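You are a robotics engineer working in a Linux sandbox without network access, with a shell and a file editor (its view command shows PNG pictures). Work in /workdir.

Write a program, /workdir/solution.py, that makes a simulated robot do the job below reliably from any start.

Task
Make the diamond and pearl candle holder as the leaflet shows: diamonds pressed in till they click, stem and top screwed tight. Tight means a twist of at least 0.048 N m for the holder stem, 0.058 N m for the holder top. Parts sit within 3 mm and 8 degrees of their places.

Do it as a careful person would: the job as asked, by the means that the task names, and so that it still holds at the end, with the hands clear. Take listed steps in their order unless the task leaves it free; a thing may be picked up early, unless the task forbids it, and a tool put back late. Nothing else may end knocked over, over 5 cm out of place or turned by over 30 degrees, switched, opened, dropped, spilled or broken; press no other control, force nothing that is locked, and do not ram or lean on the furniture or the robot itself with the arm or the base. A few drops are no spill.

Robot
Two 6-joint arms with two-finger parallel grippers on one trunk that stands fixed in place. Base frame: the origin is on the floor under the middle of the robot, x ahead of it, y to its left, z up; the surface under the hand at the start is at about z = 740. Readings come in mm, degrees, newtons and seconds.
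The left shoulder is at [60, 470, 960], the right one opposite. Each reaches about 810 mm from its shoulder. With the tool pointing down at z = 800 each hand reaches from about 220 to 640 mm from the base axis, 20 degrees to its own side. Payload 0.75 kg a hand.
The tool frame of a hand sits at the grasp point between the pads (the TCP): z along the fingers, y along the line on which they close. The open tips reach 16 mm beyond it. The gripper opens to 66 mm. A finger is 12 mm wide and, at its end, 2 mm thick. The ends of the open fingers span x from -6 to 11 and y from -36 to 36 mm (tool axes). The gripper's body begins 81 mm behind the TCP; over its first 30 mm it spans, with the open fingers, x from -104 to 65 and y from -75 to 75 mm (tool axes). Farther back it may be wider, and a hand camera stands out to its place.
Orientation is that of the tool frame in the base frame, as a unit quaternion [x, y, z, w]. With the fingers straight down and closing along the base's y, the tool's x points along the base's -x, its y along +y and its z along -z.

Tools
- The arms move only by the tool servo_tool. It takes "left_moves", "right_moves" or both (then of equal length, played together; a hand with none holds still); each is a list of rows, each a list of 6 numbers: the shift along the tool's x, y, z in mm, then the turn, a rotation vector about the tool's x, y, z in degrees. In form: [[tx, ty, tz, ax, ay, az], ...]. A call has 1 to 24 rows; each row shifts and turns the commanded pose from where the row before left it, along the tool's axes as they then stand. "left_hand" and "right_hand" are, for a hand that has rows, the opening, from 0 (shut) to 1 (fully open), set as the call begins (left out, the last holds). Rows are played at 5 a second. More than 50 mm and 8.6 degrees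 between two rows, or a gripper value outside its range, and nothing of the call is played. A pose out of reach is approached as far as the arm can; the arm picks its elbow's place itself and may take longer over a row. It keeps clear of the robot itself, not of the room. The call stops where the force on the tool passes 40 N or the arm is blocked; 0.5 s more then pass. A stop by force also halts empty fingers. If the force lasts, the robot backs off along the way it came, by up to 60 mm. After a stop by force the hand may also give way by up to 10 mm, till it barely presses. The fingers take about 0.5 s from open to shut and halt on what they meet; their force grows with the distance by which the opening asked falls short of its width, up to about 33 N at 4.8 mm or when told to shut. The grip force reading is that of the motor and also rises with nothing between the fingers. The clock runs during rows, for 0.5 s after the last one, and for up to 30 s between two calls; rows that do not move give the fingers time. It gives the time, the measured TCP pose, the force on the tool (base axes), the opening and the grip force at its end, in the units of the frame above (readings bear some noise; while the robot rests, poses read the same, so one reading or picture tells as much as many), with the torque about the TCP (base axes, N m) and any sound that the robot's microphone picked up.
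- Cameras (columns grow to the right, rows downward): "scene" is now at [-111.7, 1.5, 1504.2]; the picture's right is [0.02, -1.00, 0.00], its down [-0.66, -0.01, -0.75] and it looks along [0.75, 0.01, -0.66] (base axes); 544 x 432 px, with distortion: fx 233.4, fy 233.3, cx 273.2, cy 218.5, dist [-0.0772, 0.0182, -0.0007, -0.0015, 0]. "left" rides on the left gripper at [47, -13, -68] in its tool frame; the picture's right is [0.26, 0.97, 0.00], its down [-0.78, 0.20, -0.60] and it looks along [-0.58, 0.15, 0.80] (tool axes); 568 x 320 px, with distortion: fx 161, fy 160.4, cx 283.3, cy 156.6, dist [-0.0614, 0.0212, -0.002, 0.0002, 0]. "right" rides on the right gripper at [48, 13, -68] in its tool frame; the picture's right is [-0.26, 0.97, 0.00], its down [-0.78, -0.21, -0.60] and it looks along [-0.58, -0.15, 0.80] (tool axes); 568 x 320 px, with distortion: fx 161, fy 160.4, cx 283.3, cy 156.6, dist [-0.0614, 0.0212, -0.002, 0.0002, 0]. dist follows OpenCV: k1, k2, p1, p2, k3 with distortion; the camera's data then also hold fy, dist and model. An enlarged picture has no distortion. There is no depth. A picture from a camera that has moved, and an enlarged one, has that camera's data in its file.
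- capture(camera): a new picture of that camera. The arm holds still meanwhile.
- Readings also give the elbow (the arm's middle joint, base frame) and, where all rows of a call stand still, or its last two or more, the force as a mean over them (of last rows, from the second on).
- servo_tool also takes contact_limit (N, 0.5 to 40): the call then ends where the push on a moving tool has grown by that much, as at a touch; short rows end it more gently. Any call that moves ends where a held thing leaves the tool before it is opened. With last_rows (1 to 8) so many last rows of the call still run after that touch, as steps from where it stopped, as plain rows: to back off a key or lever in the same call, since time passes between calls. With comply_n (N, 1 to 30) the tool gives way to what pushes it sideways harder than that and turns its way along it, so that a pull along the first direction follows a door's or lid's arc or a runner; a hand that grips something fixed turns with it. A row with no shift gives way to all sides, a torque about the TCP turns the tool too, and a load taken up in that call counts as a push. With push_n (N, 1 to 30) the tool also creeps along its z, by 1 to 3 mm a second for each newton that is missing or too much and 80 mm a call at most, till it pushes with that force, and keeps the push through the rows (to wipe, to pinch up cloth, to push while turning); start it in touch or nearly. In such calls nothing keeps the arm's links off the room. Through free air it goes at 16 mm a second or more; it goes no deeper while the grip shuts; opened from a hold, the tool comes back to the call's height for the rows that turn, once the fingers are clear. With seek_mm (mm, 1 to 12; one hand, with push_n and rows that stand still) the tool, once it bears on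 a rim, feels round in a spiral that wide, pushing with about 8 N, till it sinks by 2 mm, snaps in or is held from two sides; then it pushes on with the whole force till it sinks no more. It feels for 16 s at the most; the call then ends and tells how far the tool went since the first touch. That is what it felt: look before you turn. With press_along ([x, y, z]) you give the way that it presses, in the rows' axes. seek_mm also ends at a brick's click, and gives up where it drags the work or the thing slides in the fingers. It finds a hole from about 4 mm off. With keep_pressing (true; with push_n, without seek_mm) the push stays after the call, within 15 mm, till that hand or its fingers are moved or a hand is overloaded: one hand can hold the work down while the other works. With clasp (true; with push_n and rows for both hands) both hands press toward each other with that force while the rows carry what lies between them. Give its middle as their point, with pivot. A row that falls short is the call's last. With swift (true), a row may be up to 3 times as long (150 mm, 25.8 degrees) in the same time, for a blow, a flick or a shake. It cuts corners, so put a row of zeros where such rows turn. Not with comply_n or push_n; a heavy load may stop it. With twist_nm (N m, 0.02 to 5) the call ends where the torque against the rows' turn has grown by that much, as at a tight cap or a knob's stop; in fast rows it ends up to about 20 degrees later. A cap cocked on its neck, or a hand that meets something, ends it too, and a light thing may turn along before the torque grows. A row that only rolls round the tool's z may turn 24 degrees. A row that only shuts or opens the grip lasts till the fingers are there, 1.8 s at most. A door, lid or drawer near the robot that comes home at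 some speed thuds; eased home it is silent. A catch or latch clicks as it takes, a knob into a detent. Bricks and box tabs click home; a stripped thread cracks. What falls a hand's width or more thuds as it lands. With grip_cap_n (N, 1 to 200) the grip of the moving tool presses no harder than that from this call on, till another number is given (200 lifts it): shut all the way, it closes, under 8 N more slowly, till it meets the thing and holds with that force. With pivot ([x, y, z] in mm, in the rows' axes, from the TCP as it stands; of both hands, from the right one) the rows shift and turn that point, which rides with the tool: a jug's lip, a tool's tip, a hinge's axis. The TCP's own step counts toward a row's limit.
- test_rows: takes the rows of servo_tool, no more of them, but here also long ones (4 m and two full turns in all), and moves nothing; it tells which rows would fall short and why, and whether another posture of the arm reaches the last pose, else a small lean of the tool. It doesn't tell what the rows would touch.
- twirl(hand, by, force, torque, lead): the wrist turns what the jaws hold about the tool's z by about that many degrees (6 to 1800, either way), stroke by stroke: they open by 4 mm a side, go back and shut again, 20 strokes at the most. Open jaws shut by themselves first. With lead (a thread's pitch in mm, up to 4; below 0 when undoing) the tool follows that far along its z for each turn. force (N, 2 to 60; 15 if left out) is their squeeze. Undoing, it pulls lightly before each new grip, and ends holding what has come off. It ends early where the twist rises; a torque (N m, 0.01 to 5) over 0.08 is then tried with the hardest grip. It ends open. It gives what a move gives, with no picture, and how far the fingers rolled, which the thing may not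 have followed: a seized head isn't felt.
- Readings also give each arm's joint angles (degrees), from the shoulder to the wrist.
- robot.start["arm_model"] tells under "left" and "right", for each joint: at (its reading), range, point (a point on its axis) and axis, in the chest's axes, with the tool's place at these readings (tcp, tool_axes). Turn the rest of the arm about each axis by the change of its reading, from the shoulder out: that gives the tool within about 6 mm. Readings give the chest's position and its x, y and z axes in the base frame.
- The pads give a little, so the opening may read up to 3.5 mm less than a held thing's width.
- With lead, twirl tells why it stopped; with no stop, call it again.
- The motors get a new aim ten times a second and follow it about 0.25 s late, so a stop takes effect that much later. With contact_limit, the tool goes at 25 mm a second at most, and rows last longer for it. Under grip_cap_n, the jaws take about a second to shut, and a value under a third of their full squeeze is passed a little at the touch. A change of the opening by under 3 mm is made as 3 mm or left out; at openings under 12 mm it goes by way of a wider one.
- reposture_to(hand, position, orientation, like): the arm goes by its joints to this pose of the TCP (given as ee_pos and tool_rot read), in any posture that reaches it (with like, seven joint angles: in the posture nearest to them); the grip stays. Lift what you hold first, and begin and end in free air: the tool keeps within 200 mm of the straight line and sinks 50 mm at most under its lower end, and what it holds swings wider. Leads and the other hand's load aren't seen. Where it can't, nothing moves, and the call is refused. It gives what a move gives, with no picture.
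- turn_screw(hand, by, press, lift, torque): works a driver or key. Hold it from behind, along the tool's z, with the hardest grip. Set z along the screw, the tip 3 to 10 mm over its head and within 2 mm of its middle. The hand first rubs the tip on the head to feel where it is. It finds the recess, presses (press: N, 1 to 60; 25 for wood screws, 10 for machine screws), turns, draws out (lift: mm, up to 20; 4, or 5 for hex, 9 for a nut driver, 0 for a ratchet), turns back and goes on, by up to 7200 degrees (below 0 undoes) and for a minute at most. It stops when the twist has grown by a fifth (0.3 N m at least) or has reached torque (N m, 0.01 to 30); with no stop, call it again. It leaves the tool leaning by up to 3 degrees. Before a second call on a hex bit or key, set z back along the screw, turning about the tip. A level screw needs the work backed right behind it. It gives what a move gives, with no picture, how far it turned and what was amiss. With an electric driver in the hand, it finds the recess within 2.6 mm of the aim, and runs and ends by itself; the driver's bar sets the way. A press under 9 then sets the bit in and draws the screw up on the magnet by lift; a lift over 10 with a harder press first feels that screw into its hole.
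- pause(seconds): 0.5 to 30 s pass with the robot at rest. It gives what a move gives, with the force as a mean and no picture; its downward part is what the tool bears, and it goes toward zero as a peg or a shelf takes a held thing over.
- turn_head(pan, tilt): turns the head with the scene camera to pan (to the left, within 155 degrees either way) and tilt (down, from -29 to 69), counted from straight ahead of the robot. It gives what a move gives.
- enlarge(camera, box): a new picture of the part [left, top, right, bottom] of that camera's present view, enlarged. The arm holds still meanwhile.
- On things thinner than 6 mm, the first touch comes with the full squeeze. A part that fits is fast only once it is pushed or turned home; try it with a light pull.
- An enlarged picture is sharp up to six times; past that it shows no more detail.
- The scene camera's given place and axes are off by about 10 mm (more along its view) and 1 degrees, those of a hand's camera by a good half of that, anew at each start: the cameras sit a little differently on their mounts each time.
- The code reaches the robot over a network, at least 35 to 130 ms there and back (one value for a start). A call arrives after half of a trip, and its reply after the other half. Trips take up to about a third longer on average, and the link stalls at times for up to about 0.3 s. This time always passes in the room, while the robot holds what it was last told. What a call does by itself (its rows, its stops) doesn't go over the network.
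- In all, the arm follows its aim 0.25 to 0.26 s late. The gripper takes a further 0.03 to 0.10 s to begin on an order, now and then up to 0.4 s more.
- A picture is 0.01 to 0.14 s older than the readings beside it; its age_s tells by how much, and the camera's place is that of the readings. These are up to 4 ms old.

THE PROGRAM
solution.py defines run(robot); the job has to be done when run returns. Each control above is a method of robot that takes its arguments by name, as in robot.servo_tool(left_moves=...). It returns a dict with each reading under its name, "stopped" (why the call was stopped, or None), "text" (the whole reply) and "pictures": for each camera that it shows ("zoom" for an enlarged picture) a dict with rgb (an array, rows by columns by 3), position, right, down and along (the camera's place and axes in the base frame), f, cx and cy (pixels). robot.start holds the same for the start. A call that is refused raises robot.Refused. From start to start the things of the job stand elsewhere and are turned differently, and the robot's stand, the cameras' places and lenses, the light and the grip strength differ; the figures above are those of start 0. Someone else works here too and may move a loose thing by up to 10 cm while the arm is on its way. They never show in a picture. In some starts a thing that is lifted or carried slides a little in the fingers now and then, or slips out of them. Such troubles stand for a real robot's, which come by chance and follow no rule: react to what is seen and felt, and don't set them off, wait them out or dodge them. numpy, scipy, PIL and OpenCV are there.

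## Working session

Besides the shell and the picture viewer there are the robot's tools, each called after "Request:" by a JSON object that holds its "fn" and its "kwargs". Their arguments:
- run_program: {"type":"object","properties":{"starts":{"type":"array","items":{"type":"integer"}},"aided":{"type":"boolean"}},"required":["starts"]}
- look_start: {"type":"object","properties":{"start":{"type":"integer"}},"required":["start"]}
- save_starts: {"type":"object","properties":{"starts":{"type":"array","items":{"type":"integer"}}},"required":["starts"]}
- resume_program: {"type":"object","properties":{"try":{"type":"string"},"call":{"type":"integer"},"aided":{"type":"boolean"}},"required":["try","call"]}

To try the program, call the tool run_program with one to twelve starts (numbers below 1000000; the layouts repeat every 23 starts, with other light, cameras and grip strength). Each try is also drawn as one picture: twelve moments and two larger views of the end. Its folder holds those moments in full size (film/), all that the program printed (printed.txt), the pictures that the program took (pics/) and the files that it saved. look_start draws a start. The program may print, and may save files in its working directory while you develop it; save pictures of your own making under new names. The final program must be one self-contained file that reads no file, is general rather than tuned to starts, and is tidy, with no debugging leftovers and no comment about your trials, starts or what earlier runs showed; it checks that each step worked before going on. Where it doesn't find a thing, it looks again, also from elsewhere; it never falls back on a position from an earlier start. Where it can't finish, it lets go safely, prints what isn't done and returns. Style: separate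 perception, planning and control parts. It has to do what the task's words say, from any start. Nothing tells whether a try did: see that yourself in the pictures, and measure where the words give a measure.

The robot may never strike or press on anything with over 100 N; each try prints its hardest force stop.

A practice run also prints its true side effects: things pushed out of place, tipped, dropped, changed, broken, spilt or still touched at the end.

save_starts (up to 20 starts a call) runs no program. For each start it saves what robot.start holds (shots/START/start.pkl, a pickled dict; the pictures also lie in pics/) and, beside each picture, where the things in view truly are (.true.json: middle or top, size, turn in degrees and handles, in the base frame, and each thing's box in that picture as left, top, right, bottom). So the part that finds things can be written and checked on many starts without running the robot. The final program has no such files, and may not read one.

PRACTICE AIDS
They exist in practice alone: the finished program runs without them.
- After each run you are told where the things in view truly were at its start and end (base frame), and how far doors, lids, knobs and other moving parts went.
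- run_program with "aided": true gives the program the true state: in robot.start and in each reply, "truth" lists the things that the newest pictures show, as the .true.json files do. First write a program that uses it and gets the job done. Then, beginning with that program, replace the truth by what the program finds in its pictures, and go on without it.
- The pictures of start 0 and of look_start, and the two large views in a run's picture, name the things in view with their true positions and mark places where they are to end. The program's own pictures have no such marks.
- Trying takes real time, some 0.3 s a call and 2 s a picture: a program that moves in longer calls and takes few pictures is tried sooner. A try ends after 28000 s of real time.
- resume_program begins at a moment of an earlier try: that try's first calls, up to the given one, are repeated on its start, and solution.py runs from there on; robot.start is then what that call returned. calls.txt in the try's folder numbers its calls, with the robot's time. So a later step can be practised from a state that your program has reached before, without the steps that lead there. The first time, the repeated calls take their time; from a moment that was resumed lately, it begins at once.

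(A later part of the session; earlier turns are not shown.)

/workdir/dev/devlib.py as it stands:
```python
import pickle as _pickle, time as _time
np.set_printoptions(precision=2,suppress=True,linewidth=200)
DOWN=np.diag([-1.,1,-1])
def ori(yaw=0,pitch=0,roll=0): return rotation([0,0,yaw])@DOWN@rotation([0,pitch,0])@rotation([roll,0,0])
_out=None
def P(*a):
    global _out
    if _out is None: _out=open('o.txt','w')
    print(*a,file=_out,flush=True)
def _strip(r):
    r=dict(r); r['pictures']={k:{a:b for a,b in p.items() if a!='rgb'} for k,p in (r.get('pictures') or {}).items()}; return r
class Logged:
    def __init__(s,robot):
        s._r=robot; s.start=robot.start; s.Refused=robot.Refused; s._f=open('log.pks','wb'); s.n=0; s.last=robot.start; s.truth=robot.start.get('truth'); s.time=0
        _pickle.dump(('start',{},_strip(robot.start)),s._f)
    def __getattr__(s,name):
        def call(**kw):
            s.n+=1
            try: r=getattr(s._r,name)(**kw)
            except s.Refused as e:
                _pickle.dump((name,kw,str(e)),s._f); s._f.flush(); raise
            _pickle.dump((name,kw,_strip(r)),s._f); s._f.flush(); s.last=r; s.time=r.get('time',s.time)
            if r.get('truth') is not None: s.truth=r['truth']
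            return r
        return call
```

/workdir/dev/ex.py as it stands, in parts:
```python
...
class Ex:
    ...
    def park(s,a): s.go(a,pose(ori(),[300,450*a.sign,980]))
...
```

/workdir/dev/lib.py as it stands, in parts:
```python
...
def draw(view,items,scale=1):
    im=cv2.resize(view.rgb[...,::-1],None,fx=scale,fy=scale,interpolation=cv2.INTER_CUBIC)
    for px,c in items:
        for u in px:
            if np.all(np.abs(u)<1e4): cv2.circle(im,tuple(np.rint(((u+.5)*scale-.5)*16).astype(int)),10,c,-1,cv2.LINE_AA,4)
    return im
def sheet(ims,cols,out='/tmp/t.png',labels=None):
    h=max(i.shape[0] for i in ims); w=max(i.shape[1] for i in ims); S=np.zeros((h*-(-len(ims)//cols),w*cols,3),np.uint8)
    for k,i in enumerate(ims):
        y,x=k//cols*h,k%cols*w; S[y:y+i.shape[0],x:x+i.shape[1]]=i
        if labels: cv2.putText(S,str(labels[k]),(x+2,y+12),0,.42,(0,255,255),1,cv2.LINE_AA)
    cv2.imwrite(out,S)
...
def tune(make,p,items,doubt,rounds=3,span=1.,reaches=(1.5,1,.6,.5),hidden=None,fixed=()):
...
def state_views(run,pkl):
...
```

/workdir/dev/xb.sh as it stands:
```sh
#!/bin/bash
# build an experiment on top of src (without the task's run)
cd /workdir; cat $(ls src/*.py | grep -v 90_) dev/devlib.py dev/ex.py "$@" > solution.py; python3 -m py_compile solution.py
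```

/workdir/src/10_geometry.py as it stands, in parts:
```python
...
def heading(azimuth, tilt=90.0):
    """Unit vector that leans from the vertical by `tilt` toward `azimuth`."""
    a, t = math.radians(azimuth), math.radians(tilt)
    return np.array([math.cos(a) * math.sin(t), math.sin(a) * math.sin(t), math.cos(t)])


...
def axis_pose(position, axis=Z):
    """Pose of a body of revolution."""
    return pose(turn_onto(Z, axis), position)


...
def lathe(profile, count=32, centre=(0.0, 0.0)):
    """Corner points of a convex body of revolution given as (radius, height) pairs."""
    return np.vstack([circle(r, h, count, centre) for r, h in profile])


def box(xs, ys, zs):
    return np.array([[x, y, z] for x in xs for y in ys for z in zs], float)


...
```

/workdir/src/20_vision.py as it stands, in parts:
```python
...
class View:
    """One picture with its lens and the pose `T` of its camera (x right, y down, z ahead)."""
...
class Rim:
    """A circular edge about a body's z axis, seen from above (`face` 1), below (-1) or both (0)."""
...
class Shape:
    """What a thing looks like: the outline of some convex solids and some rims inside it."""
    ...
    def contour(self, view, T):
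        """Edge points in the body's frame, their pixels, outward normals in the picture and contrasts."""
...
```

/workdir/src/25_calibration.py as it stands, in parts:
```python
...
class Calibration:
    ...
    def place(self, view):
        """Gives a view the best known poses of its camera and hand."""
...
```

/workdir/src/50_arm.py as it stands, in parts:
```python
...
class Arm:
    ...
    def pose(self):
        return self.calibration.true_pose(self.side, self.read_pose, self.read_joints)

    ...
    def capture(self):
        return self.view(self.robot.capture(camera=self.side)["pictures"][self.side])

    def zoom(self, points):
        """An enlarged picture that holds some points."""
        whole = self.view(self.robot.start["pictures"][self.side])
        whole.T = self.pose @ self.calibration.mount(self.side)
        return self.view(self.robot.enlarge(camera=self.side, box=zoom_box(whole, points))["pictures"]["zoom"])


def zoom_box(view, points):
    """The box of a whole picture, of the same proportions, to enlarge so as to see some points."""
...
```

View /tmp/t.png

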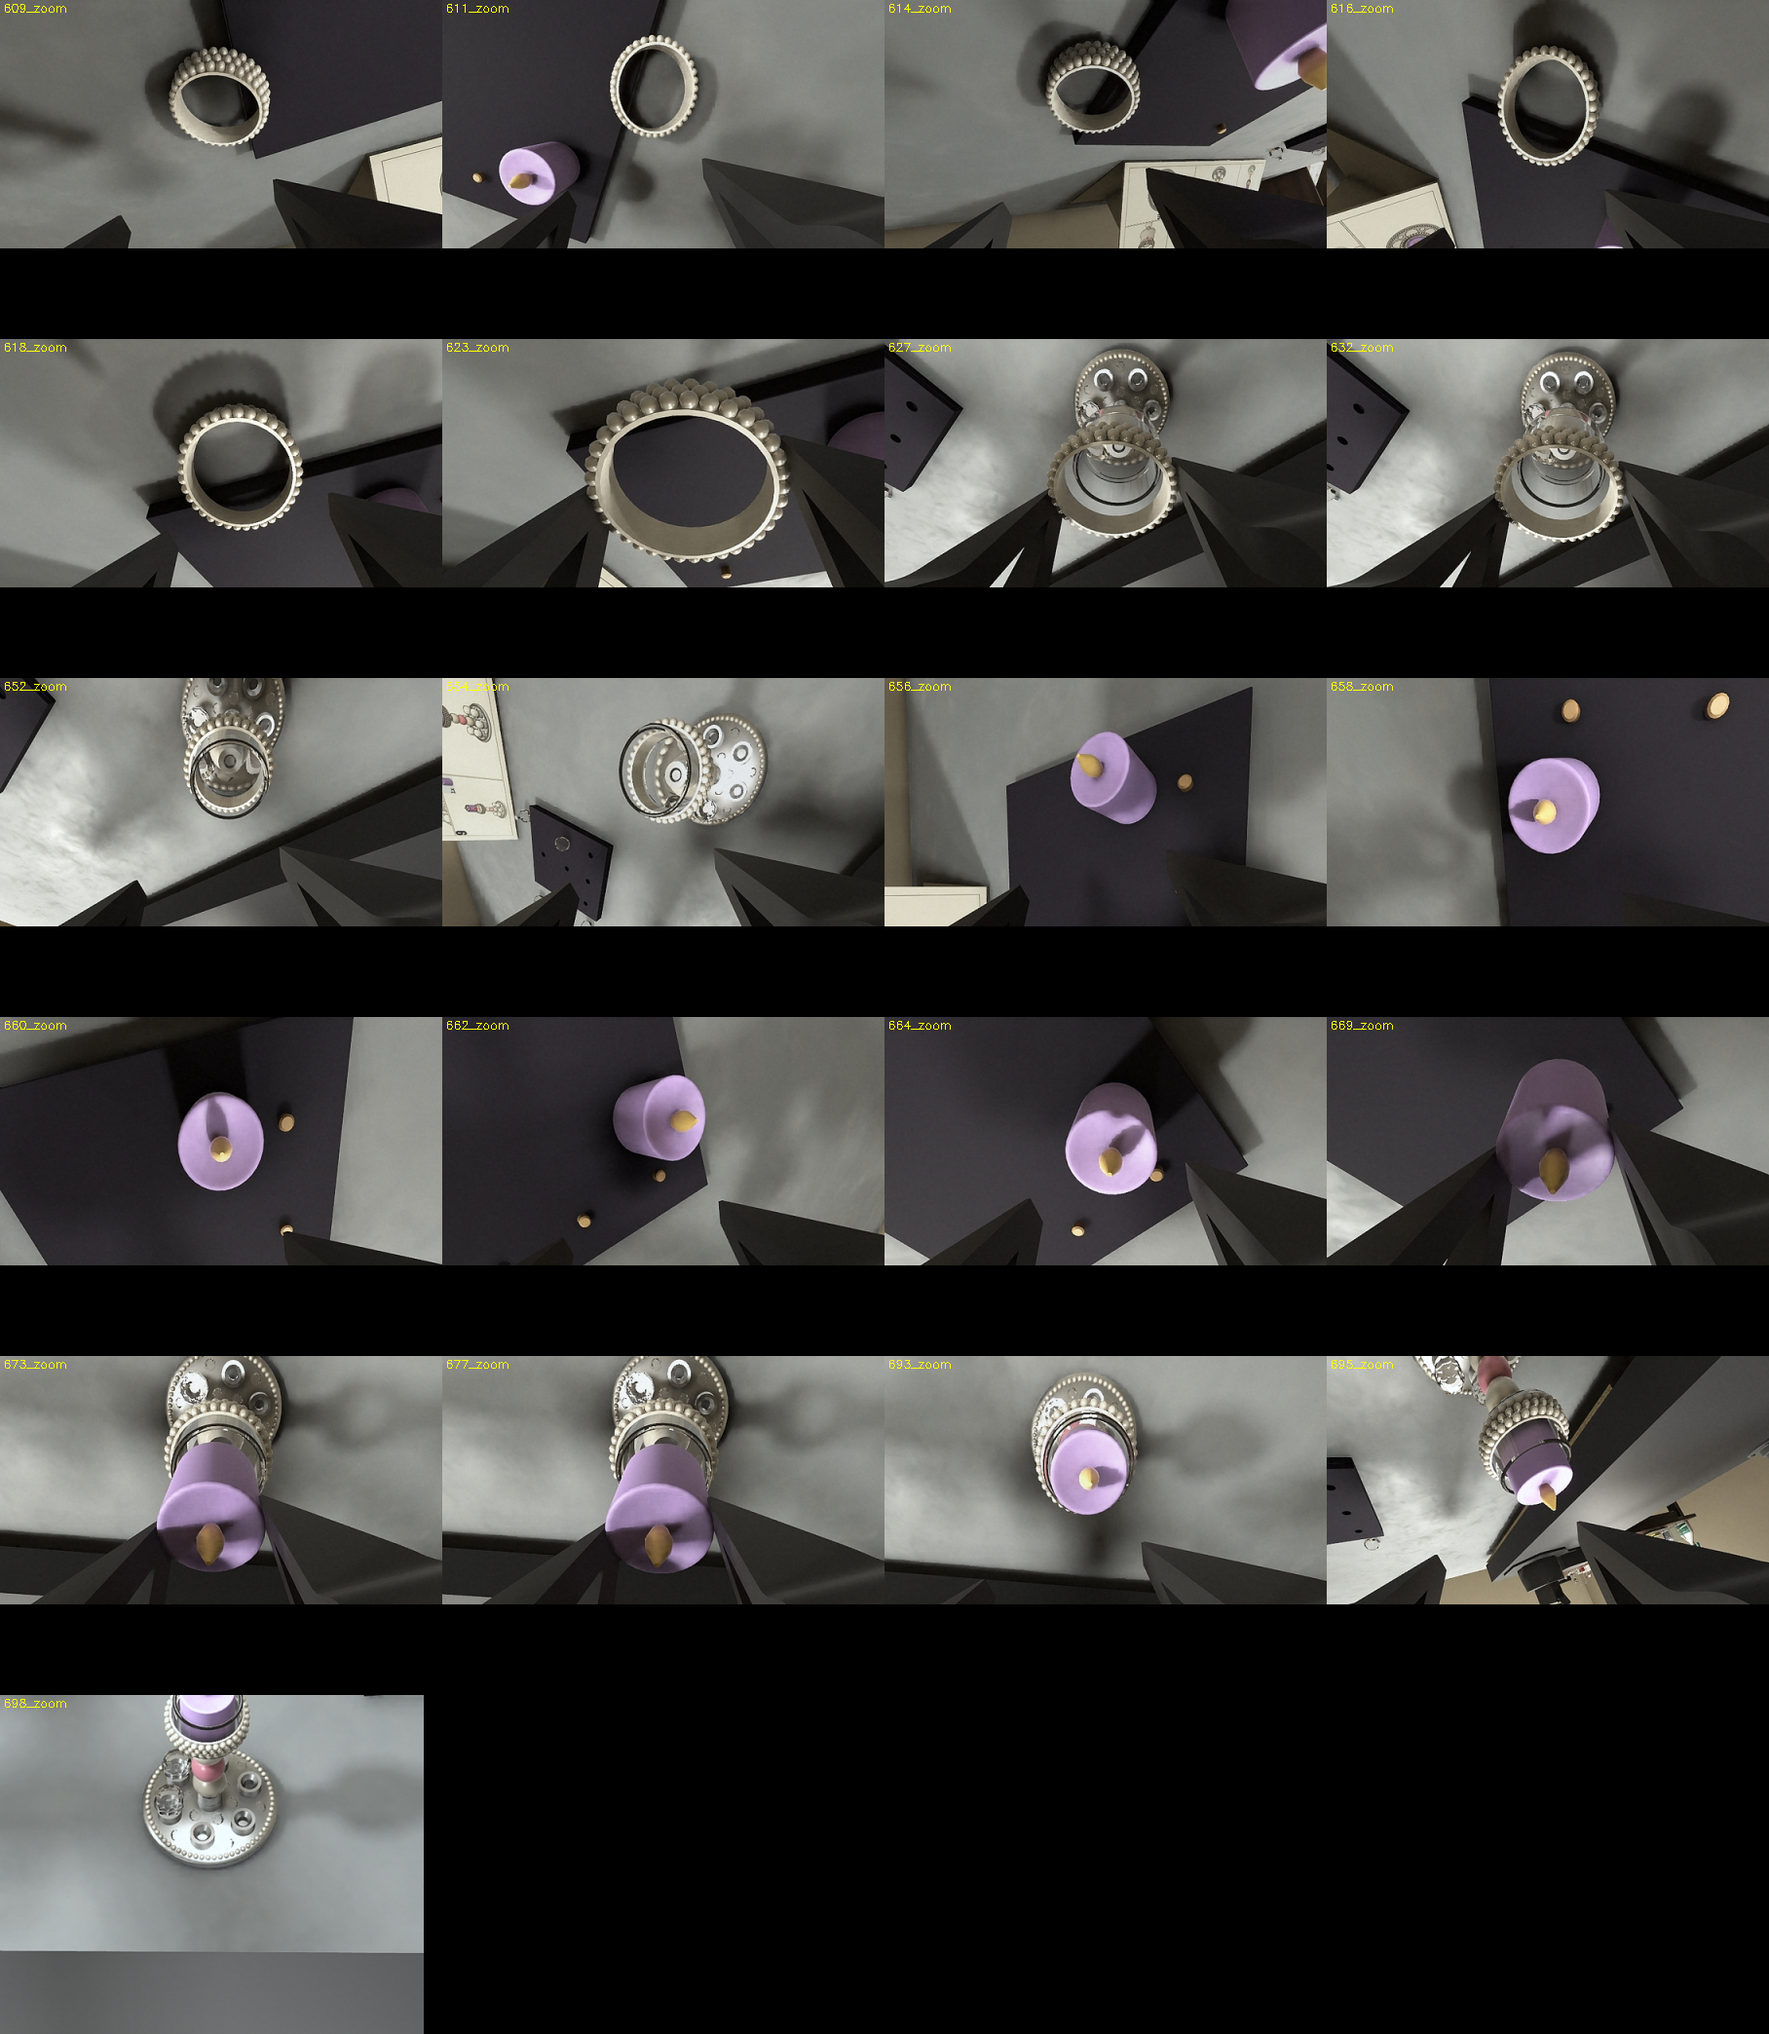

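```bash
cd /workdir
cat > dev/t8.py <<'E'
exec(open('/workdir/dev/lib.py').read())
C,vs=state_views('023_start3','023_start3/p3.pkl'); V={v.n:v for v in vs}
C,vs=state_views('026_start3','026_start3/b2.pkl'); W={v.n:v for v in vs}
C,vs=state_views('024_start3','024_start3/t1.pkl'); U={v.n:v for v in vs}
def ball(r,h,n=9): return [(r*math.cos(a),r*math.sin(a)) for a in np.linspace(-1,1,n)*math.asin(min(h/r,1))]
def pearl(r,h,rh): return Shape([lathe(ball(r,h,13),40)],[Rim(rh,h,1),Rim(rh,-h,-1)],spacing=.8)
items=[[[V[n] for n in ns],pose(position=c)] for ns,c in(((392,394,396),(493,-123,762.5)),((424,426,428),(587,-206,762.5)),((454,456,458),(483,-356,750.5)))]
p=tune(pearl,dict(r=11.6,h=10.3,rh=5.5),items,(.01,.01,.01,2,2,2),span=.6); print([i[1][:3,3] for i in items])
ims=[draw(v,[(pearl(**p).contour(v,i[1]).pixels,(0,255,0))],.8) for i in items for v in i[0][:2]]
def candle(r,h,c,hf,rf,hm): return Shape([lathe([(r-c,0),(r,c),(r,h-c),(r-c,h)],40),lathe([(1.5,h+1),(rf,hm),(.6,hf)],16)],[Rim(r-c,h,1)],spacing=1)
items=[[[W[n] for n in(656,658,660,662,664)],pose(position=(506,-267,752))]]
p=tune(candle,dict(r=17.8,h=39,c=.8,hf=55,rf=4,hm=46),items,(.01,.01,.01,2,2,.5),span=1.5,rounds=4); print(items[0][1][:3,3])
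ims+=[draw(v,[(candle(**p).contour(v,i[1]).pixels,(0,255,0))],.8) for i in items for v in i[0][:3]]
def band(ri,ro,h,rb,hb): return Shape([lathe([(ro,-h),(rb,-hb),(rb,hb),(ro,h)],40)],[Rim(ri,h,1),Rim(ro,h,1),Rim(ri,-h,1)],spacing=1.2)
items=[[[W[n] for n in(609,611,614,616,618)],axis_pose((584,-313,755),heading(-85,17))]]
p=tune(band,dict(ri=24.3,ro=25.8,h=7,rb=28.3,hb=5),items,(3,3,.01,2,2,2),span=1,rounds=4); print(items[0][1])
ims+=[draw(v,[(band(**p).contour(v,i[1]).pixels,(0,255,0))],.8) for i in items for v in i[0][:3]]
sheet(ims,3)
E
python3 dev/t8.py
```

```text
{'r': np.float64(11.72), 'h': np.float64(10.06), 'rh': np.float64(5.74)} 2.137 support 0.51
{'r': np.float64(11.85), 'h': np.float64(10.06), 'rh': np.float64(5.74)} 2.384 support 0.59
{'r': np.float64(11.92), 'h': np.float64(10.21), 'rh': np.float64(5.78)} 2.472 support 0.73
[array([ 492.57, -122.64,  762.42]), array([ 587.  , -205.82,  763.31]), array([ 483.33, -356.19,  750.77])]
{'r': np.float64(18.1), 'h': np.float64(39.0), 'c': np.float64(0.5), 'hf': np.float64(53.5), 'rf': np.float64(2.5), 'hm': np.float64(44.5)} 3.276 support 0.54
{'r': np.float64(18.1), 'h': np.float64(39.0), 'c': np.float64(0.34), 'hf': np.float64(52.68), 'rf': np.float64(1.67), 'hm': np.float64(43.68)} 3.358 support 0.67
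{'r': np.float64(18.1), 'h': np.float64(39.09), 'c': np.float64(0.25), 'hf': np.float64(52.23), 'rf': np.float64(1.22), 'hm': np.float64(43.23)} 3.367 support 0.7
{'r': np.float64(18.05), 'h': np.float64(39.34), 'c': np.float64(0.25), 'hf': np.float64(51.98), 'rf': np.float64(0.97), 'hm': np.float64(42.98)} 3.366 support 0.69
[ 506.34 -266.92  752.38]
{'ri': np.float64(23.7), 'ro': np.float64(24.8), 'h': np.float64(6.2), 'rb': np.float64(28.5), 'hb': np.float64(5.4)} 2.226 support 0.42
{'ri': np.float64(23.7), 'ro': np.float64(24.25), 'h': np.float64(6.31), 'rb': np.float64(28.5), 'hb': np.float64(5.4)} 2.551 support 0.56
{'ri': np.float64(23.7), 'ro': np.float64(23.95), 'h': np.float64(6.37), 'rb': np.float64(28.56), 'hb': np.float64(5.4)} 2.653 support 0.56
{'ri': np.float64(23.67), 'ro': np.float64(23.78), 'h': np.float64(6.47), 'rb': np.float64(28.53), 'hb': np.float64(5.4)} 2.684 support 0.64
[[   1.      0.01    0.04  584.63]
 [   0.      0.96   -0.29 -312.21]
 [  -0.04    0.29    0.96  753.76]
 [   0.      0.      0.      1.  ]]
```

View /tmp/t.png

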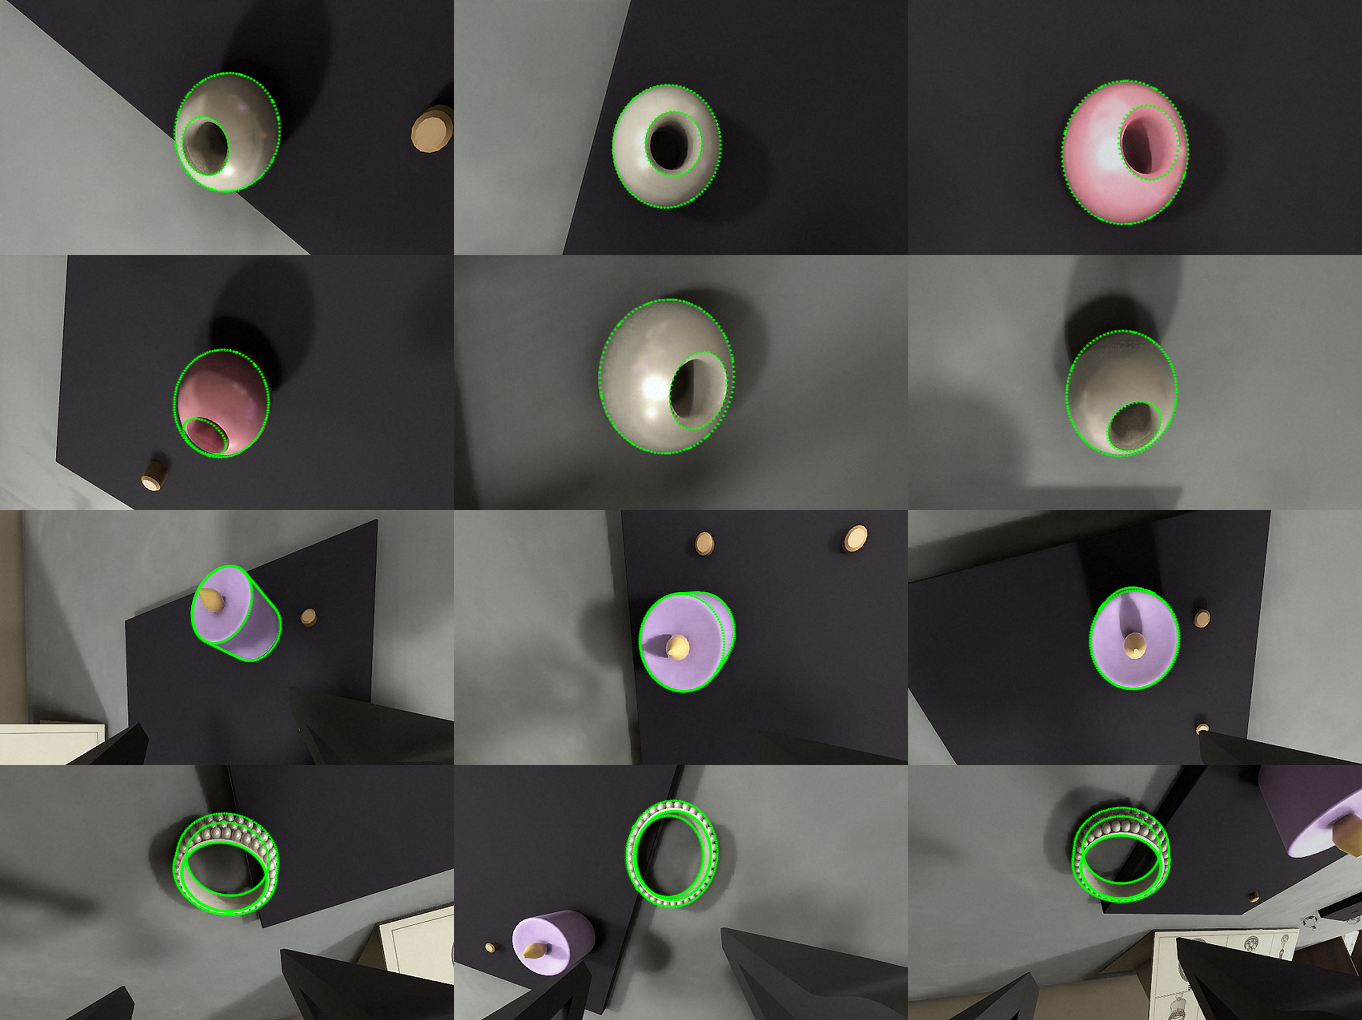

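```bash
cd /workdir
cat > dev/e20.py <<'E'
def run(robot):
    x=Ex(robot); r=x.robot
    for a in(x.L,x.R): x.park(a)
    r.turn_head(pan=0,tilt=48); w=x.C.place(View(r.capture(camera='scene')['pictures']['scene'],'scene'))
    for X_ in(350,590):
        for y in(390,130,-130,-390):
            r.enlarge(camera='scene',box=zoom_box(w,box((X_-135,X_+135),(y-150,y+150),(750,))))
    r.enlarge(camera='scene',box=zoom_box(w,box((700,),(-250,250),(760,1000))))
E
dev/xb.sh dev/e20.py
```

```text
(no output)
```

Request:
{"fn": "run_program", "kwargs": {"starts": [0,1,4,5,6,10,11,13,16,18], "aided": true}}

```text
start 0: the program ran to its end; ended at 9 s after 15 calls; force stops 0; side effects: none; picture: runs/027_start0/film.png
truly, at the start (base frame, mm): holder foot middle [524.0, -93.0, 749.0], turned 24.0 degrees; large white pearl middle [456.0, -255.0, 762.0], turned -80.0 degrees; large pink pearl middle [441.0, -326.0, 762.0], turned 176.0 degrees; large white pearl middle [522.0, -368.0, 762.0], turned -18.0 degrees; pearl band middle [602.0, -350.0, 759.0], turned -80.0 degrees; votive candle middle [540.0, -424.0, 767.0], turned 127.0 degrees; large diamond middle [506.0, 285.0, 750.0], turned -106.0 degrees; large diamond middle [474.0, 121.0, 761.0], turned -91.0 degrees; large diamond middle [344.0, 57.0, 750.0], turned -37.0 degrees; large diamond middle [486.0, 211.0, 753.0], turned 117.0 degrees; large diamond middle [423.0, 141.0, 750.0], turned -111.0 degrees; large diamond middle [523.0, 68.0, 761.0], turned -91.0 degrees; holder stem middle [584.0, 118.0, 793.0], turned -91.0 degrees; holder top middle [566.0, -268.0, 776.0], turned -34.0 degrees; pearl stand middle [535.0, -303.0, 750.0], turned -80.0 degrees; diamond stand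 middle [529.0, 120.0, 747.0], turned -91.0 degrees
truly, at the end (base frame, mm): holder foot middle [524.0, -93.0, 749.0], turned 24.0 degrees; large white pearl middle [456.0, -255.0, 762.0], turned -80.0 degrees; large pink pearl middle [441.0, -326.0, 762.0], turned 176.0 degrees; large white pearl middle [522.0, -368.0, 762.0], turned -18.0 degrees; pearl band middle [602.0, -350.0, 759.0], turned -80.0 degrees; votive candle middle [540.0, -424.0, 767.0], turned 127.0 degrees; large diamond middle [506.0, 285.0, 750.0], turned -106.0 degrees; large diamond middle [474.0, 121.0, 761.0], turned -91.0 degrees; large diamond middle [344.0, 57.0, 750.0], turned -37.0 degrees; large diamond middle [486.0, 211.0, 753.0], turned 117.0 degrees; large diamond middle [423.0, 141.0, 750.0], turned -111.0 degrees; large diamond middle [523.0, 68.0, 761.0], turned -91.0 degrees; holder stem middle [584.0, 118.0, 793.0], turned -91.0 degrees; holder top middle [566.0, -268.0, 776.0], turned -34.0 degrees; pearl stand middle [535.0, -303.0, 750.0], turned -80.0 degrees

start 1: the program ran to its end; ended at 9 s after 15 calls; force stops 0; side effects: none; picture: runs/027_start1/film.png
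truly, at the start (base frame, mm): holder foot middle [555.0, -149.0, 749.0], turned 65.0 degrees; large white pearl middle [465.0, -290.0, 762.0], turned -90.0 degrees; large pink pearl middle [465.0, -350.0, 762.0], turned -90.0 degrees; large white pearl middle [557.0, -350.0, 762.0], turned 107.0 degrees; pearl band middle [582.0, -436.0, 759.0], turned 28.0 degrees; votive candle middle [462.0, -491.0, 767.0], turned 34.0 degrees; large diamond middle [508.0, 174.0, 750.0], turned 160.0 degrees; large diamond middle [409.0, -15.0, 750.0], turned 147.0 degrees; large diamond middle [465.0, 18.0, 761.0], turned -90.0 degrees; large diamond middle [556.0, 243.0, 750.0], turned 74.0 degrees; large diamond middle [515.0, 70.0, 761.0], turned -90.0 degrees; large diamond middle [531.0, -36.0, 749.0], turned -131.0 degrees; holder stem middle [575.0, 70.0, 793.0], turned -90.0 degrees; holder top middle [541.0, -286.0, 776.0], turned 99.0 degrees; diamond stand middle [520.0, 70.0, 747.0], turned -90.0 degrees; pearl stand middle [535.0, -350.0, 750.0], turned -90.0 degrees
truly, at the end (base frame, mm): holder foot middle [555.0, -149.0, 749.0], turned 65.0 degrees; large white pearl middle [465.0, -290.0, 762.0], turned -90.0 degrees; large pink pearl middle [465.0, -350.0, 762.0], turned -90.0 degrees; large white pearl middle [557.0, -350.0, 762.0], turned 107.0 degrees; pearl band middle [582.0, -436.0, 759.0], turned 28.0 degrees; votive candle middle [462.0, -491.0, 767.0], turned 34.0 degrees; large diamond middle [508.0, 174.0, 750.0], turned 160.0 degrees; large diamond middle [409.0, -15.0, 750.0], turned 147.0 degrees; large diamond middle [465.0, 18.0, 761.0], turned -90.0 degrees; large diamond middle [556.0, 243.0, 750.0], turned 74.0 degrees; large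 diamond middle [515.0, 70.0, 761.0], turned -90.0 degrees; large diamond middle [531.0, -36.0, 749.0], turned -131.0 degrees; holder stem middle [575.0, 70.0, 793.0], turned -90.0 degrees; holder top middle [541.0, -286.0, 776.0], turned 99.0 degrees; pearl stand middle [535.0, -350.0, 750.0], turned -90.0 degrees

start 4: the program ran to its end; ended at 10 s after 15 calls; force stops 0; side effects: none; picture: runs/027_start4/film.png
truly, at the start (base frame, mm): holder foot middle [574.0, -21.0, 749.0], turned -48.0 degrees; large white pearl middle [536.0, -212.0, 762.0], turned -114.0 degrees; large pink pearl middle [501.0, -381.0, 751.0], turned -54.0 degrees; large white pearl middle [565.0, -319.0, 762.0], turned 3.0 degrees; pearl band middle [640.0, -384.0, 747.0], turned 135.0 degrees; votive candle middle [598.0, -241.0, 779.0], turned -41.0 degrees; large diamond middle [588.0, 277.0, 750.0], turned 6.0 degrees; large diamond middle [515.0, 170.0, 761.0], turned -90.0 degrees; large diamond middle [515.0, 118.0, 761.0], turned -90.0 degrees; large diamond middle [559.0, 334.0, 750.0], turned 111.0 degrees; large diamond middle [475.0, 126.0, 754.0], turned -168.0 degrees; large diamond middle [639.0, 27.0, 750.0], turned 83.0 degrees; holder stem middle [625.0, 170.0, 793.0], turned -90.0 degrees; holder top middle [623.0, -164.0, 776.0], turned -59.0 degrees; diamond stand middle [570.0, 170.0, 747.0], turned -90.0 degrees
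truly, at the end (base frame, mm): holder foot middle [574.0, -21.0, 749.0], turned -48.0 degrees; large white pearl middle [536.0, -212.0, 762.0], turned -114.0 degrees; large pink pearl middle [501.0, -381.0, 751.0], turned -54.0 degrees; large white pearl middle [565.0, -319.0, 762.0], turned 3.0 degrees; pearl band middle [640.0, -384.0, 747.0], turned 135.0 degrees; votive candle middle [598.0, -241.0, 779.0], turned -41.0 degrees; large diamond middle [588.0, 277.0, 750.0], turned 6.0 degrees; large diamond middle [515.0, 170.0, 761.0], turned -90.0 degrees; large diamond middle [515.0, 118.0, 761.0], turned -90.0 degrees; large diamond middle [559.0, 334.0, 750.0], turned 111.0 degrees; large diamond middle [475.0, 126.0, 754.0], turned -168.0 degrees; large diamond middle [639.0, 27.0, 750.0], turned 83.0 degrees; holder stem middle [625.0, 170.0, 793.0], turned -90.0 degrees; holder top middle [623.0, -164.0, 776.0], turned -59.0 degrees; pearl stand middle [589.0, -254.0, 750.0], turned -91.0 degrees

start 5: the program ran to its end; ended at 8 s after 15 calls; force stops 0; side effects: none; picture: runs/027_start5/film.png
truly, at the start (base frame, mm): holder foot middle [527.0, 37.0, 749.0], turned -88.0 degrees; large white pearl middle [514.0, -54.0, 751.0], turned 177.0 degrees; large pink pearl middle [395.0, -278.0, 750.0], turned 127.0 degrees; large white pearl middle [452.0, -327.0, 750.0], turned 86.0 degrees; pearl band middle [537.0, -269.0, 759.0], turned -150.0 degrees; votive candle middle [590.0, -192.0, 779.0], turned 135.0 degrees; large diamond middle [497.0, 352.0, 750.0], turned -9.0 degrees; large diamond middle [465.0, 220.0, 761.0], turned -90.0 degrees; large diamond middle [333.0, 171.0, 750.0], turned 5.0 degrees;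 large diamond middle [574.0, 340.0, 750.0], turned 53.0 degrees; large diamond middle [515.0, 220.0, 761.0], turned -90.0 degrees; large diamond middle [515.0, 168.0, 761.0], turned -90.0 degrees; holder stem middle [575.0, 220.0, 793.0], turned -90.0 degrees; holder top middle [569.0, -104.0, 776.0], turned -46.0 degrees; pearl stand middle [535.0, -200.0, 750.0], turned -90.0 degrees; diamond stand middle [520.0, 220.0, 747.0], turned -90.0 degrees
truly, at the end (base frame, mm): holder foot middle [527.0, 37.0, 749.0], turned -88.0 degrees; large white pearl middle [514.0, -54.0, 751.0], turned 177.0 degrees; large pink pearl middle [395.0, -278.0, 750.0], turned 127.0 degrees; large white pearl middle [452.0, -327.0, 750.0], turned 86.0 degrees; pearl band middle [537.0, -269.0, 759.0], turned -150.0 degrees; votive candle middle [590.0, -192.0, 779.0], turned 135.0 degrees; large diamond middle [497.0, 352.0, 750.0], turned -9.0 degrees; large diamond middle [465.0, 220.0, 761.0], turned -90.0 degrees; large diamond middle [333.0, 171.0, 750.0], turned 5.0 degrees; large diamond middle [574.0, 340.0, 750.0], turned 53.0 degrees; large diamond middle [515.0, 220.0, 761.0], turned -90.0 degrees; large diamond middle [515.0, 168.0, 761.0], turned -90.0 degrees; holder stem middle [575.0, 220.0, 793.0], turned -90.0 degrees; holder top middle [569.0, -104.0, 776.0], turned -46.0 degrees; diamond stand middle [520.0, 220.0, 747.0], turned -90.0 degrees; pearl stand middle [535.0, -200.0, 750.0], turned -90.0 degrees

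start 6: the program ran to its end; ended at 9 s after 15 calls; force stops 0; side effects: none; picture: runs/027_start6/film.png
truly, at the start (base frame, mm): holder foot middle [466.0, -73.0, 749.0], turned 36.0 degrees; large white pearl middle [546.0, -278.0, 762.0], turned 90.0 degrees; large pink pearl middle [501.0, -348.0, 762.0], turned 177.0 degrees; large white pearl middle [463.0, -314.0, 762.0], turned 79.0 degrees; pearl band middle [448.0, -452.0, 747.0], turned 158.0 degrees; votive candle middle [523.0, -426.0, 767.0], turned 3.0 degrees; large diamond middle [467.0, 271.0, 750.0], turned -50.0 degrees; large diamond middle [486.0, 17.0, 753.0], turned -74.0 degrees; large diamond middle [609.0, 30.0, 750.0], turned 32.0 degrees; large diamond middle [515.0, 305.0, 750.0], turned 99.0 degrees; large diamond middle [515.0, 120.0, 761.0], turned -90.0 degrees; large diamond middle [590.0, -118.0, 750.0], turned -101.0 degrees; holder stem middle [575.0, 120.0, 793.0], turned -90.0 degrees; holder top middle [575.0, -222.0, 776.0], turned -179.0 degrees; diamond stand middle [520.0, 120.0, 747.0], turned -90.0 degrees
truly, at the end (base frame, mm): holder foot middle [466.0, -73.0, 749.0], turned 36.0 degrees; large white pearl middle [546.0, -278.0, 762.0], turned 90.0 degrees; large pink pearl middle [501.0, -348.0, 762.0], turned 177.0 degrees; large white pearl middle [463.0, -314.0, 762.0], turned 79.0 degrees; pearl band middle [448.0, -452.0, 747.0], turned 158.0 degrees; votive candle middle [523.0, -426.0, 767.0], turned 3.0 degrees; large diamond middle [467.0, 271.0, 750.0], turned -50.0 degrees; large diamond middle [486.0, 17.0, 753.0], turned -74.0 degrees; large diamond middle [609.0, 30.0, 750.0], turned 32.0 degrees; large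 diamond middle [515.0, 305.0, 750.0], turned 99.0 degrees; large diamond middle [515.0, 120.0, 761.0], turned -90.0 degrees; large diamond middle [590.0, -118.0, 750.0], turned -101.0 degrees; holder stem middle [575.0, 120.0, 793.0], turned -90.0 degrees; holder top middle [575.0, -222.0, 776.0], turned -179.0 degrees; pearl stand middle [535.0, -300.0, 750.0], turned -90.0 degrees

start 10: the program ran to its end; ended at 9 s after 15 calls; force stops 0; side effects: none; picture: runs/027_start10/film.png
truly, at the start (base frame, mm): holder foot middle [462.0, 63.0, 749.0], turned 98.0 degrees; large white pearl middle [500.0, -108.0, 762.0], turned 15.0 degrees; large pink pearl middle [482.0, -305.0, 750.0], turned -65.0 degrees; large white pearl middle [534.0, -307.0, 750.0], turned -13.0 degrees; pearl band middle [427.0, -160.0, 758.0], turned -29.0 degrees; votive candle middle [594.0, -232.0, 779.0], turned 118.0 degrees; large diamond middle [514.0, 414.0, 750.0], turned 104.0 degrees; large diamond middle [412.0, 186.0, 750.0], turned -42.0 degrees; large diamond middle [657.0, 241.0, 750.0], turned -65.0 degrees; large diamond middle [612.0, 380.0, 750.0], turned -24.0 degrees; large diamond middle [425.0, 353.0, 749.0], turned 123.0 degrees; large diamond middle [565.0, 143.0, 750.0], turned -9.0 degrees; holder stem middle [575.0, 270.0, 793.0], turned -90.0 degrees; holder top middle [573.0, -36.0, 764.0], turned -15.0 degrees; diamond stand middle [520.0, 270.0, 747.0], turned -90.0 degrees; pearl stand middle [531.0, -154.0, 750.0], turned -93.0 degrees
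truly, at the end (base frame, mm): holder foot middle [462.0, 63.0, 749.0], turned 98.0 degrees; large white pearl middle [500.0, -108.0, 762.0], turned 15.0 degrees; large pink pearl middle [482.0, -305.0, 750.0], turned -65.0 degrees; large white pearl middle [534.0, -307.0, 750.0], turned -13.0 degrees; pearl band middle [427.0, -160.0, 758.0], turned -29.0 degrees; votive candle middle [594.0, -232.0, 779.0], turned 118.0 degrees; large diamond middle [514.0, 414.0, 750.0], turned 104.0 degrees; large diamond middle [412.0, 186.0, 750.0], turned -42.0 degrees; large diamond middle [657.0, 241.0, 750.0], turned -65.0 degrees; large diamond middle [612.0, 380.0, 750.0], turned -24.0 degrees; large diamond middle [425.0, 353.0, 749.0], turned 123.0 degrees; large diamond middle [565.0, 143.0, 750.0], turned -9.0 degrees; holder stem middle [575.0, 270.0, 793.0], turned -90.0 degrees; holder top middle [573.0, -36.0, 764.0], turned -15.0 degrees; diamond stand middle [520.0, 270.0, 747.0], turned -90.0 degrees; pearl stand middle [531.0, -154.0, 750.0], turned -93.0 degrees

start 11: the program ran to its end; ended at 7 s after 15 calls; force stops 0; side effects: none; picture: runs/027_start11/film.png
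truly, at the start (base frame, mm): holder foot middle [463.0, 159.0, 749.0], turned 106.0 degrees; large white pearl middle [451.0, -18.0, 762.0], turned -54.0 degrees; large pink pearl middle [469.0, -225.0, 750.0], turned 172.0 degrees; large white pearl middle [525.0, -195.0, 762.0], turned 36.0 degrees; pearl band middle [436.0, -143.0, 759.0], turned -28.0 degrees; votive candle middle [605.0, -226.0, 767.0], turned 61.0 degrees; large diamond middle [326.0, 367.0, 750.0], turned 24.0 degrees; large diamond middle [412.0, 329.0, 753.0], turned 180.0 degrees; large diamond middle [465.0, 268.0, 761.0], turned -90.0 degrees; large diamond middle [504.0, 436.0, 750.0], turned 53.0 degrees; large diamond middle [515.0, 320.0, 761.0], turned -90.0 degrees; large diamond middle [515.0, 268.0, 761.0], turned -90.0 degrees; holder stem middle [575.0, 320.0, 793.0], turned -90.0 degrees; holder top middle [552.0, 25.0, 763.0], turned -148.0 degrees; diamond stand middle [520.0, 320.0, 747.0], turned -90.0 degrees
truly, at the end (base frame, mm): holder foot middle [463.0, 159.0, 749.0], turned 106.0 degrees; large white pearl middle [451.0, -18.0, 762.0], turned -54.0 degrees; large pink pearl middle [469.0, -225.0, 750.0], turned 172.0 degrees; large white pearl middle [525.0, -195.0, 762.0], turned 36.0 degrees; pearl band middle [436.0, -143.0, 759.0], turned -28.0 degrees; votive candle middle [605.0, -226.0, 767.0], turned 61.0 degrees; large diamond middle [326.0, 367.0, 750.0], turned 24.0 degrees; large diamond middle [412.0, 329.0, 753.0], turned 180.0 degrees; large diamond middle [465.0, 268.0, 761.0], turned -90.0 degrees; large diamond middle [504.0, 436.0, 750.0], turned 53.0 degrees; large diamond middle [515.0, 320.0, 761.0], turned -90.0 degrees; large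 diamond middle [515.0, 268.0, 761.0], turned -90.0 degrees; holder stem middle [575.0, 320.0, 793.0], turned -90.0 degrees; holder top middle [552.0, 25.0, 763.0], turned -148.0 degrees; diamond stand middle [520.0, 320.0, 747.0], turned -90.0 degrees

start 13: the program ran to its end; ended at 9 s after 15 calls; force stops 0; side effects: none; picture: runs/027_start13/film.png
truly, at the start (base frame, mm): holder foot middle [460.0, -12.0, 749.0], turned 84.0 degrees; large white pearl middle [516.0, -180.0, 762.0], turned 163.0 degrees; large pink pearl middle [606.0, -201.0, 762.0], turned 18.0 degrees; large white pearl middle [469.0, -316.0, 751.0], turned -171.0 degrees; pearl band middle [604.0, -303.0, 758.0], turned 58.0 degrees; votive candle middle [521.0, -331.0, 767.0], turned 78.0 degrees; large diamond middle [521.0, 358.0, 750.0], turned 30.0 degrees; large diamond middle [409.0, 133.0, 750.0], turned 18.0 degrees; large diamond middle [392.0, 181.0, 749.0], turned 100.0 degrees; large diamond middle [588.0, 359.0, 750.0], turned -79.0 degrees; large diamond middle [316.0, 179.0, 750.0], turned 155.0 degrees; large diamond middle [590.0, -55.0, 750.0], turned -41.0 degrees; holder stem middle [575.0, 220.0, 793.0], turned -90.0 degrees; holder top middle [523.0, -118.0, 776.0], turned -166.0 degrees; diamond stand middle [520.0, 220.0, 747.0], turned -90.0 degrees
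truly, at the end (base frame, mm): holder foot middle [460.0, -12.0, 749.0], turned 84.0 degrees; large white pearl middle [516.0, -180.0, 762.0], turned 163.0 degrees; large pink pearl middle [606.0, -201.0, 762.0], turned 18.0 degrees; large white pearl middle [469.0, -316.0, 751.0], turned -171.0 degrees; pearl band middle [604.0, -303.0, 758.0], turned 58.0 degrees; votive candle middle [521.0, -331.0, 767.0], turned 78.0 degrees; large diamond middle [521.0, 358.0, 750.0], turned 30.0 degrees; large diamond middle [409.0, 133.0, 750.0], turned 18.0 degrees; large diamond middle [392.0, 181.0, 749.0], turned 100.0 degrees; large diamond middle [588.0, 359.0, 750.0], turned -79.0 degrees; large diamond middle [316.0, 179.0, 750.0], turned 155.0 degrees; large diamond middle [590.0, -55.0, 750.0], turned -41.0 degrees; holder stem middle [575.0, 220.0, 793.0], turned -90.0 degrees; holder top middle [523.0, -118.0, 776.0], turned -166.0 degrees; diamond stand middle [520.0, 220.0, 747.0], turned -90.0 degrees; pearl stand middle [535.0, -200.0, 750.0], turned -90.0 degrees

start 16: the program ran to its end; ended at 10 s after 15 calls; force stops 0; side effects: none; picture: runs/027_start16/film.png
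truly, at the start (base frame, mm): holder foot middle [568.0, -83.0, 749.0], turned 57.0 degrees; large white pearl middle [538.0, -212.0, 762.0], turned -141.0 degrees; large pink pearl middle [482.0, -447.0, 750.0], turned -85.0 degrees; large white pearl middle [559.0, -311.0, 762.0], turned -125.0 degrees; pearl band middle [488.0, -378.0, 756.0], turned -161.0 degrees; votive candle middle [611.0, -452.0, 767.0], turned -165.0 degrees; large diamond middle [460.0, 131.0, 754.0], turned -162.0 degrees; large diamond middle [515.0, 120.0, 761.0], turned -90.0 degrees; large diamond middle [426.0, 86.0, 750.0], turned 63.0 degrees; large diamond middle [580.0, 290.0, 750.0], turned -21.0 degrees; large diamond middle [687.0, 126.0, 750.0], turned -77.0 degrees; large diamond middle [565.0, 68.0, 761.0], turned -90.0 degrees; holder stem middle [625.0, 120.0, 793.0], turned -90.0 degrees; holder top middle [615.0, -212.0, 776.0], turned -68.0 degrees; diamond stand middle [570.0, 120.0, 747.0], turned -90.0 degrees; pearl stand middle [584.0, -298.0, 750.0], turned -93.0 degrees
truly, at the end (base frame, mm): holder foot middle [568.0, -83.0, 749.0], turned 57.0 degrees; large white pearl middle [538.0, -212.0, 762.0], turned -141.0 degrees; large pink pearl middle [482.0, -447.0, 750.0], turned -85.0 degrees; large white pearl middle [559.0, -311.0, 762.0], turned -125.0 degrees; pearl band middle [488.0, -378.0, 756.0], turned -161.0 degrees; votive candle middle [611.0, -452.0, 767.0], turned -165.0 degrees; large diamond middle [460.0, 131.0, 754.0], turned -162.0 degrees; large diamond middle [515.0, 120.0, 761.0], turned -90.0 degrees; large diamond middle [426.0, 86.0, 750.0], turned 63.0 degrees; large diamond middle [580.0, 290.0, 750.0], turned -21.0 degrees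; large diamond middle [687.0, 126.0, 750.0], turned -77.0 degrees; large diamond middle [565.0, 68.0, 761.0], turned -90.0 degrees; holder stem middle [625.0, 120.0, 793.0], turned -90.0 degrees; holder top middle [615.0, -212.0, 776.0], turned -68.0 degrees; pearl stand middle [584.0, -298.0, 750.0], turned -93.0 degrees

start 18: the program ran to its end; ended at 9 s after 15 calls; force stops 0; side effects: none; picture: runs/027_start18/film.png
truly, at the start (base frame, mm): holder foot middle [468.0, 21.0, 749.0], turned -87.0 degrees; large white pearl middle [662.0, -199.0, 751.0], turned -58.0 degrees; large pink pearl middle [471.0, -191.0, 762.0], turned -92.0 degrees; large white pearl middle [521.0, -324.0, 751.0], turned -9.0 degrees; pearl band middle [449.0, -322.0, 747.0], turned -125.0 degrees; votive candle middle [523.0, -230.0, 779.0], turned -132.0 degrees; large diamond middle [441.0, 339.0, 749.0], turned -4.0 degrees; large diamond middle [465.0, 220.0, 761.0], turned -90.0 degrees; large diamond middle [465.0, 168.0, 761.0], turned -90.0 degrees; large diamond middle [451.0, 361.0, 750.0], turned -55.0 degrees; large diamond middle [624.0, 289.0, 749.0], turned 5.0 degrees; large diamond middle [575.0, 130.0, 750.0], turned -54.0 degrees; holder stem middle [575.0, 220.0, 793.0], turned -90.0 degrees; holder top middle [547.0, -144.0, 776.0], turned 180.0 degrees; diamond stand middle [520.0, 220.0, 747.0], turned -90.0 degrees; pearl stand middle [541.0, -193.0, 750.0], turned -92.0 degrees
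truly, at the end (base frame, mm): holder foot middle [468.0, 21.0, 749.0], turned -87.0 degrees; large white pearl middle [662.0, -199.0, 751.0], turned -58.0 degrees; large pink pearl middle [471.0, -191.0, 762.0], turned -92.0 degrees; large white pearl middle [521.0, -324.0, 751.0], turned -9.0 degrees; pearl band middle [449.0, -322.0, 747.0], turned -125.0 degrees; votive candle middle [523.0, -230.0, 779.0], turned -132.0 degrees; large diamond middle [441.0, 339.0, 749.0], turned -4.0 degrees; large diamond middle [465.0, 220.0, 761.0], turned -90.0 degrees; large diamond middle [465.0, 168.0, 761.0], turned -90.0 degrees; large diamond middle [451.0, 361.0, 750.0], turned -55.0 degrees; large diamond middle [624.0, 289.0, 749.0], turned 5.0 degrees; large diamond middle [575.0, 130.0, 750.0], turned -54.0 degrees; holder stem middle [575.0, 220.0, 793.0], turned -90.0 degrees; holder top middle [547.0, -144.0, 776.0], turned 180.0 degrees; diamond stand middle [520.0, 220.0, 747.0], turned -90.0 degrees; pearl stand middle [541.0, -193.0, 750.0], turned -92.0 degrees
```

```bash
cd /workdir; python3 - <<'E'
import cv2,glob,numpy as np
ims=[]
for s in (0,1,4,5,6,10,11,13,16,18):
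    f=sorted(glob.glob(f'/workdir/runs/027_start{s}/pics/*zoom.png'))
    im=cv2.imread(f[-1]); ims.append(cv2.resize(im[:330],None,fx=.7,fy=.7,interpolation=cv2.INTER_AREA))
cv2.imwrite('/tmp/t.png',np.vstack([np.hstack(ims[:5]),np.hstack(ims[5:])]))
E
```

```text
(no output)
```

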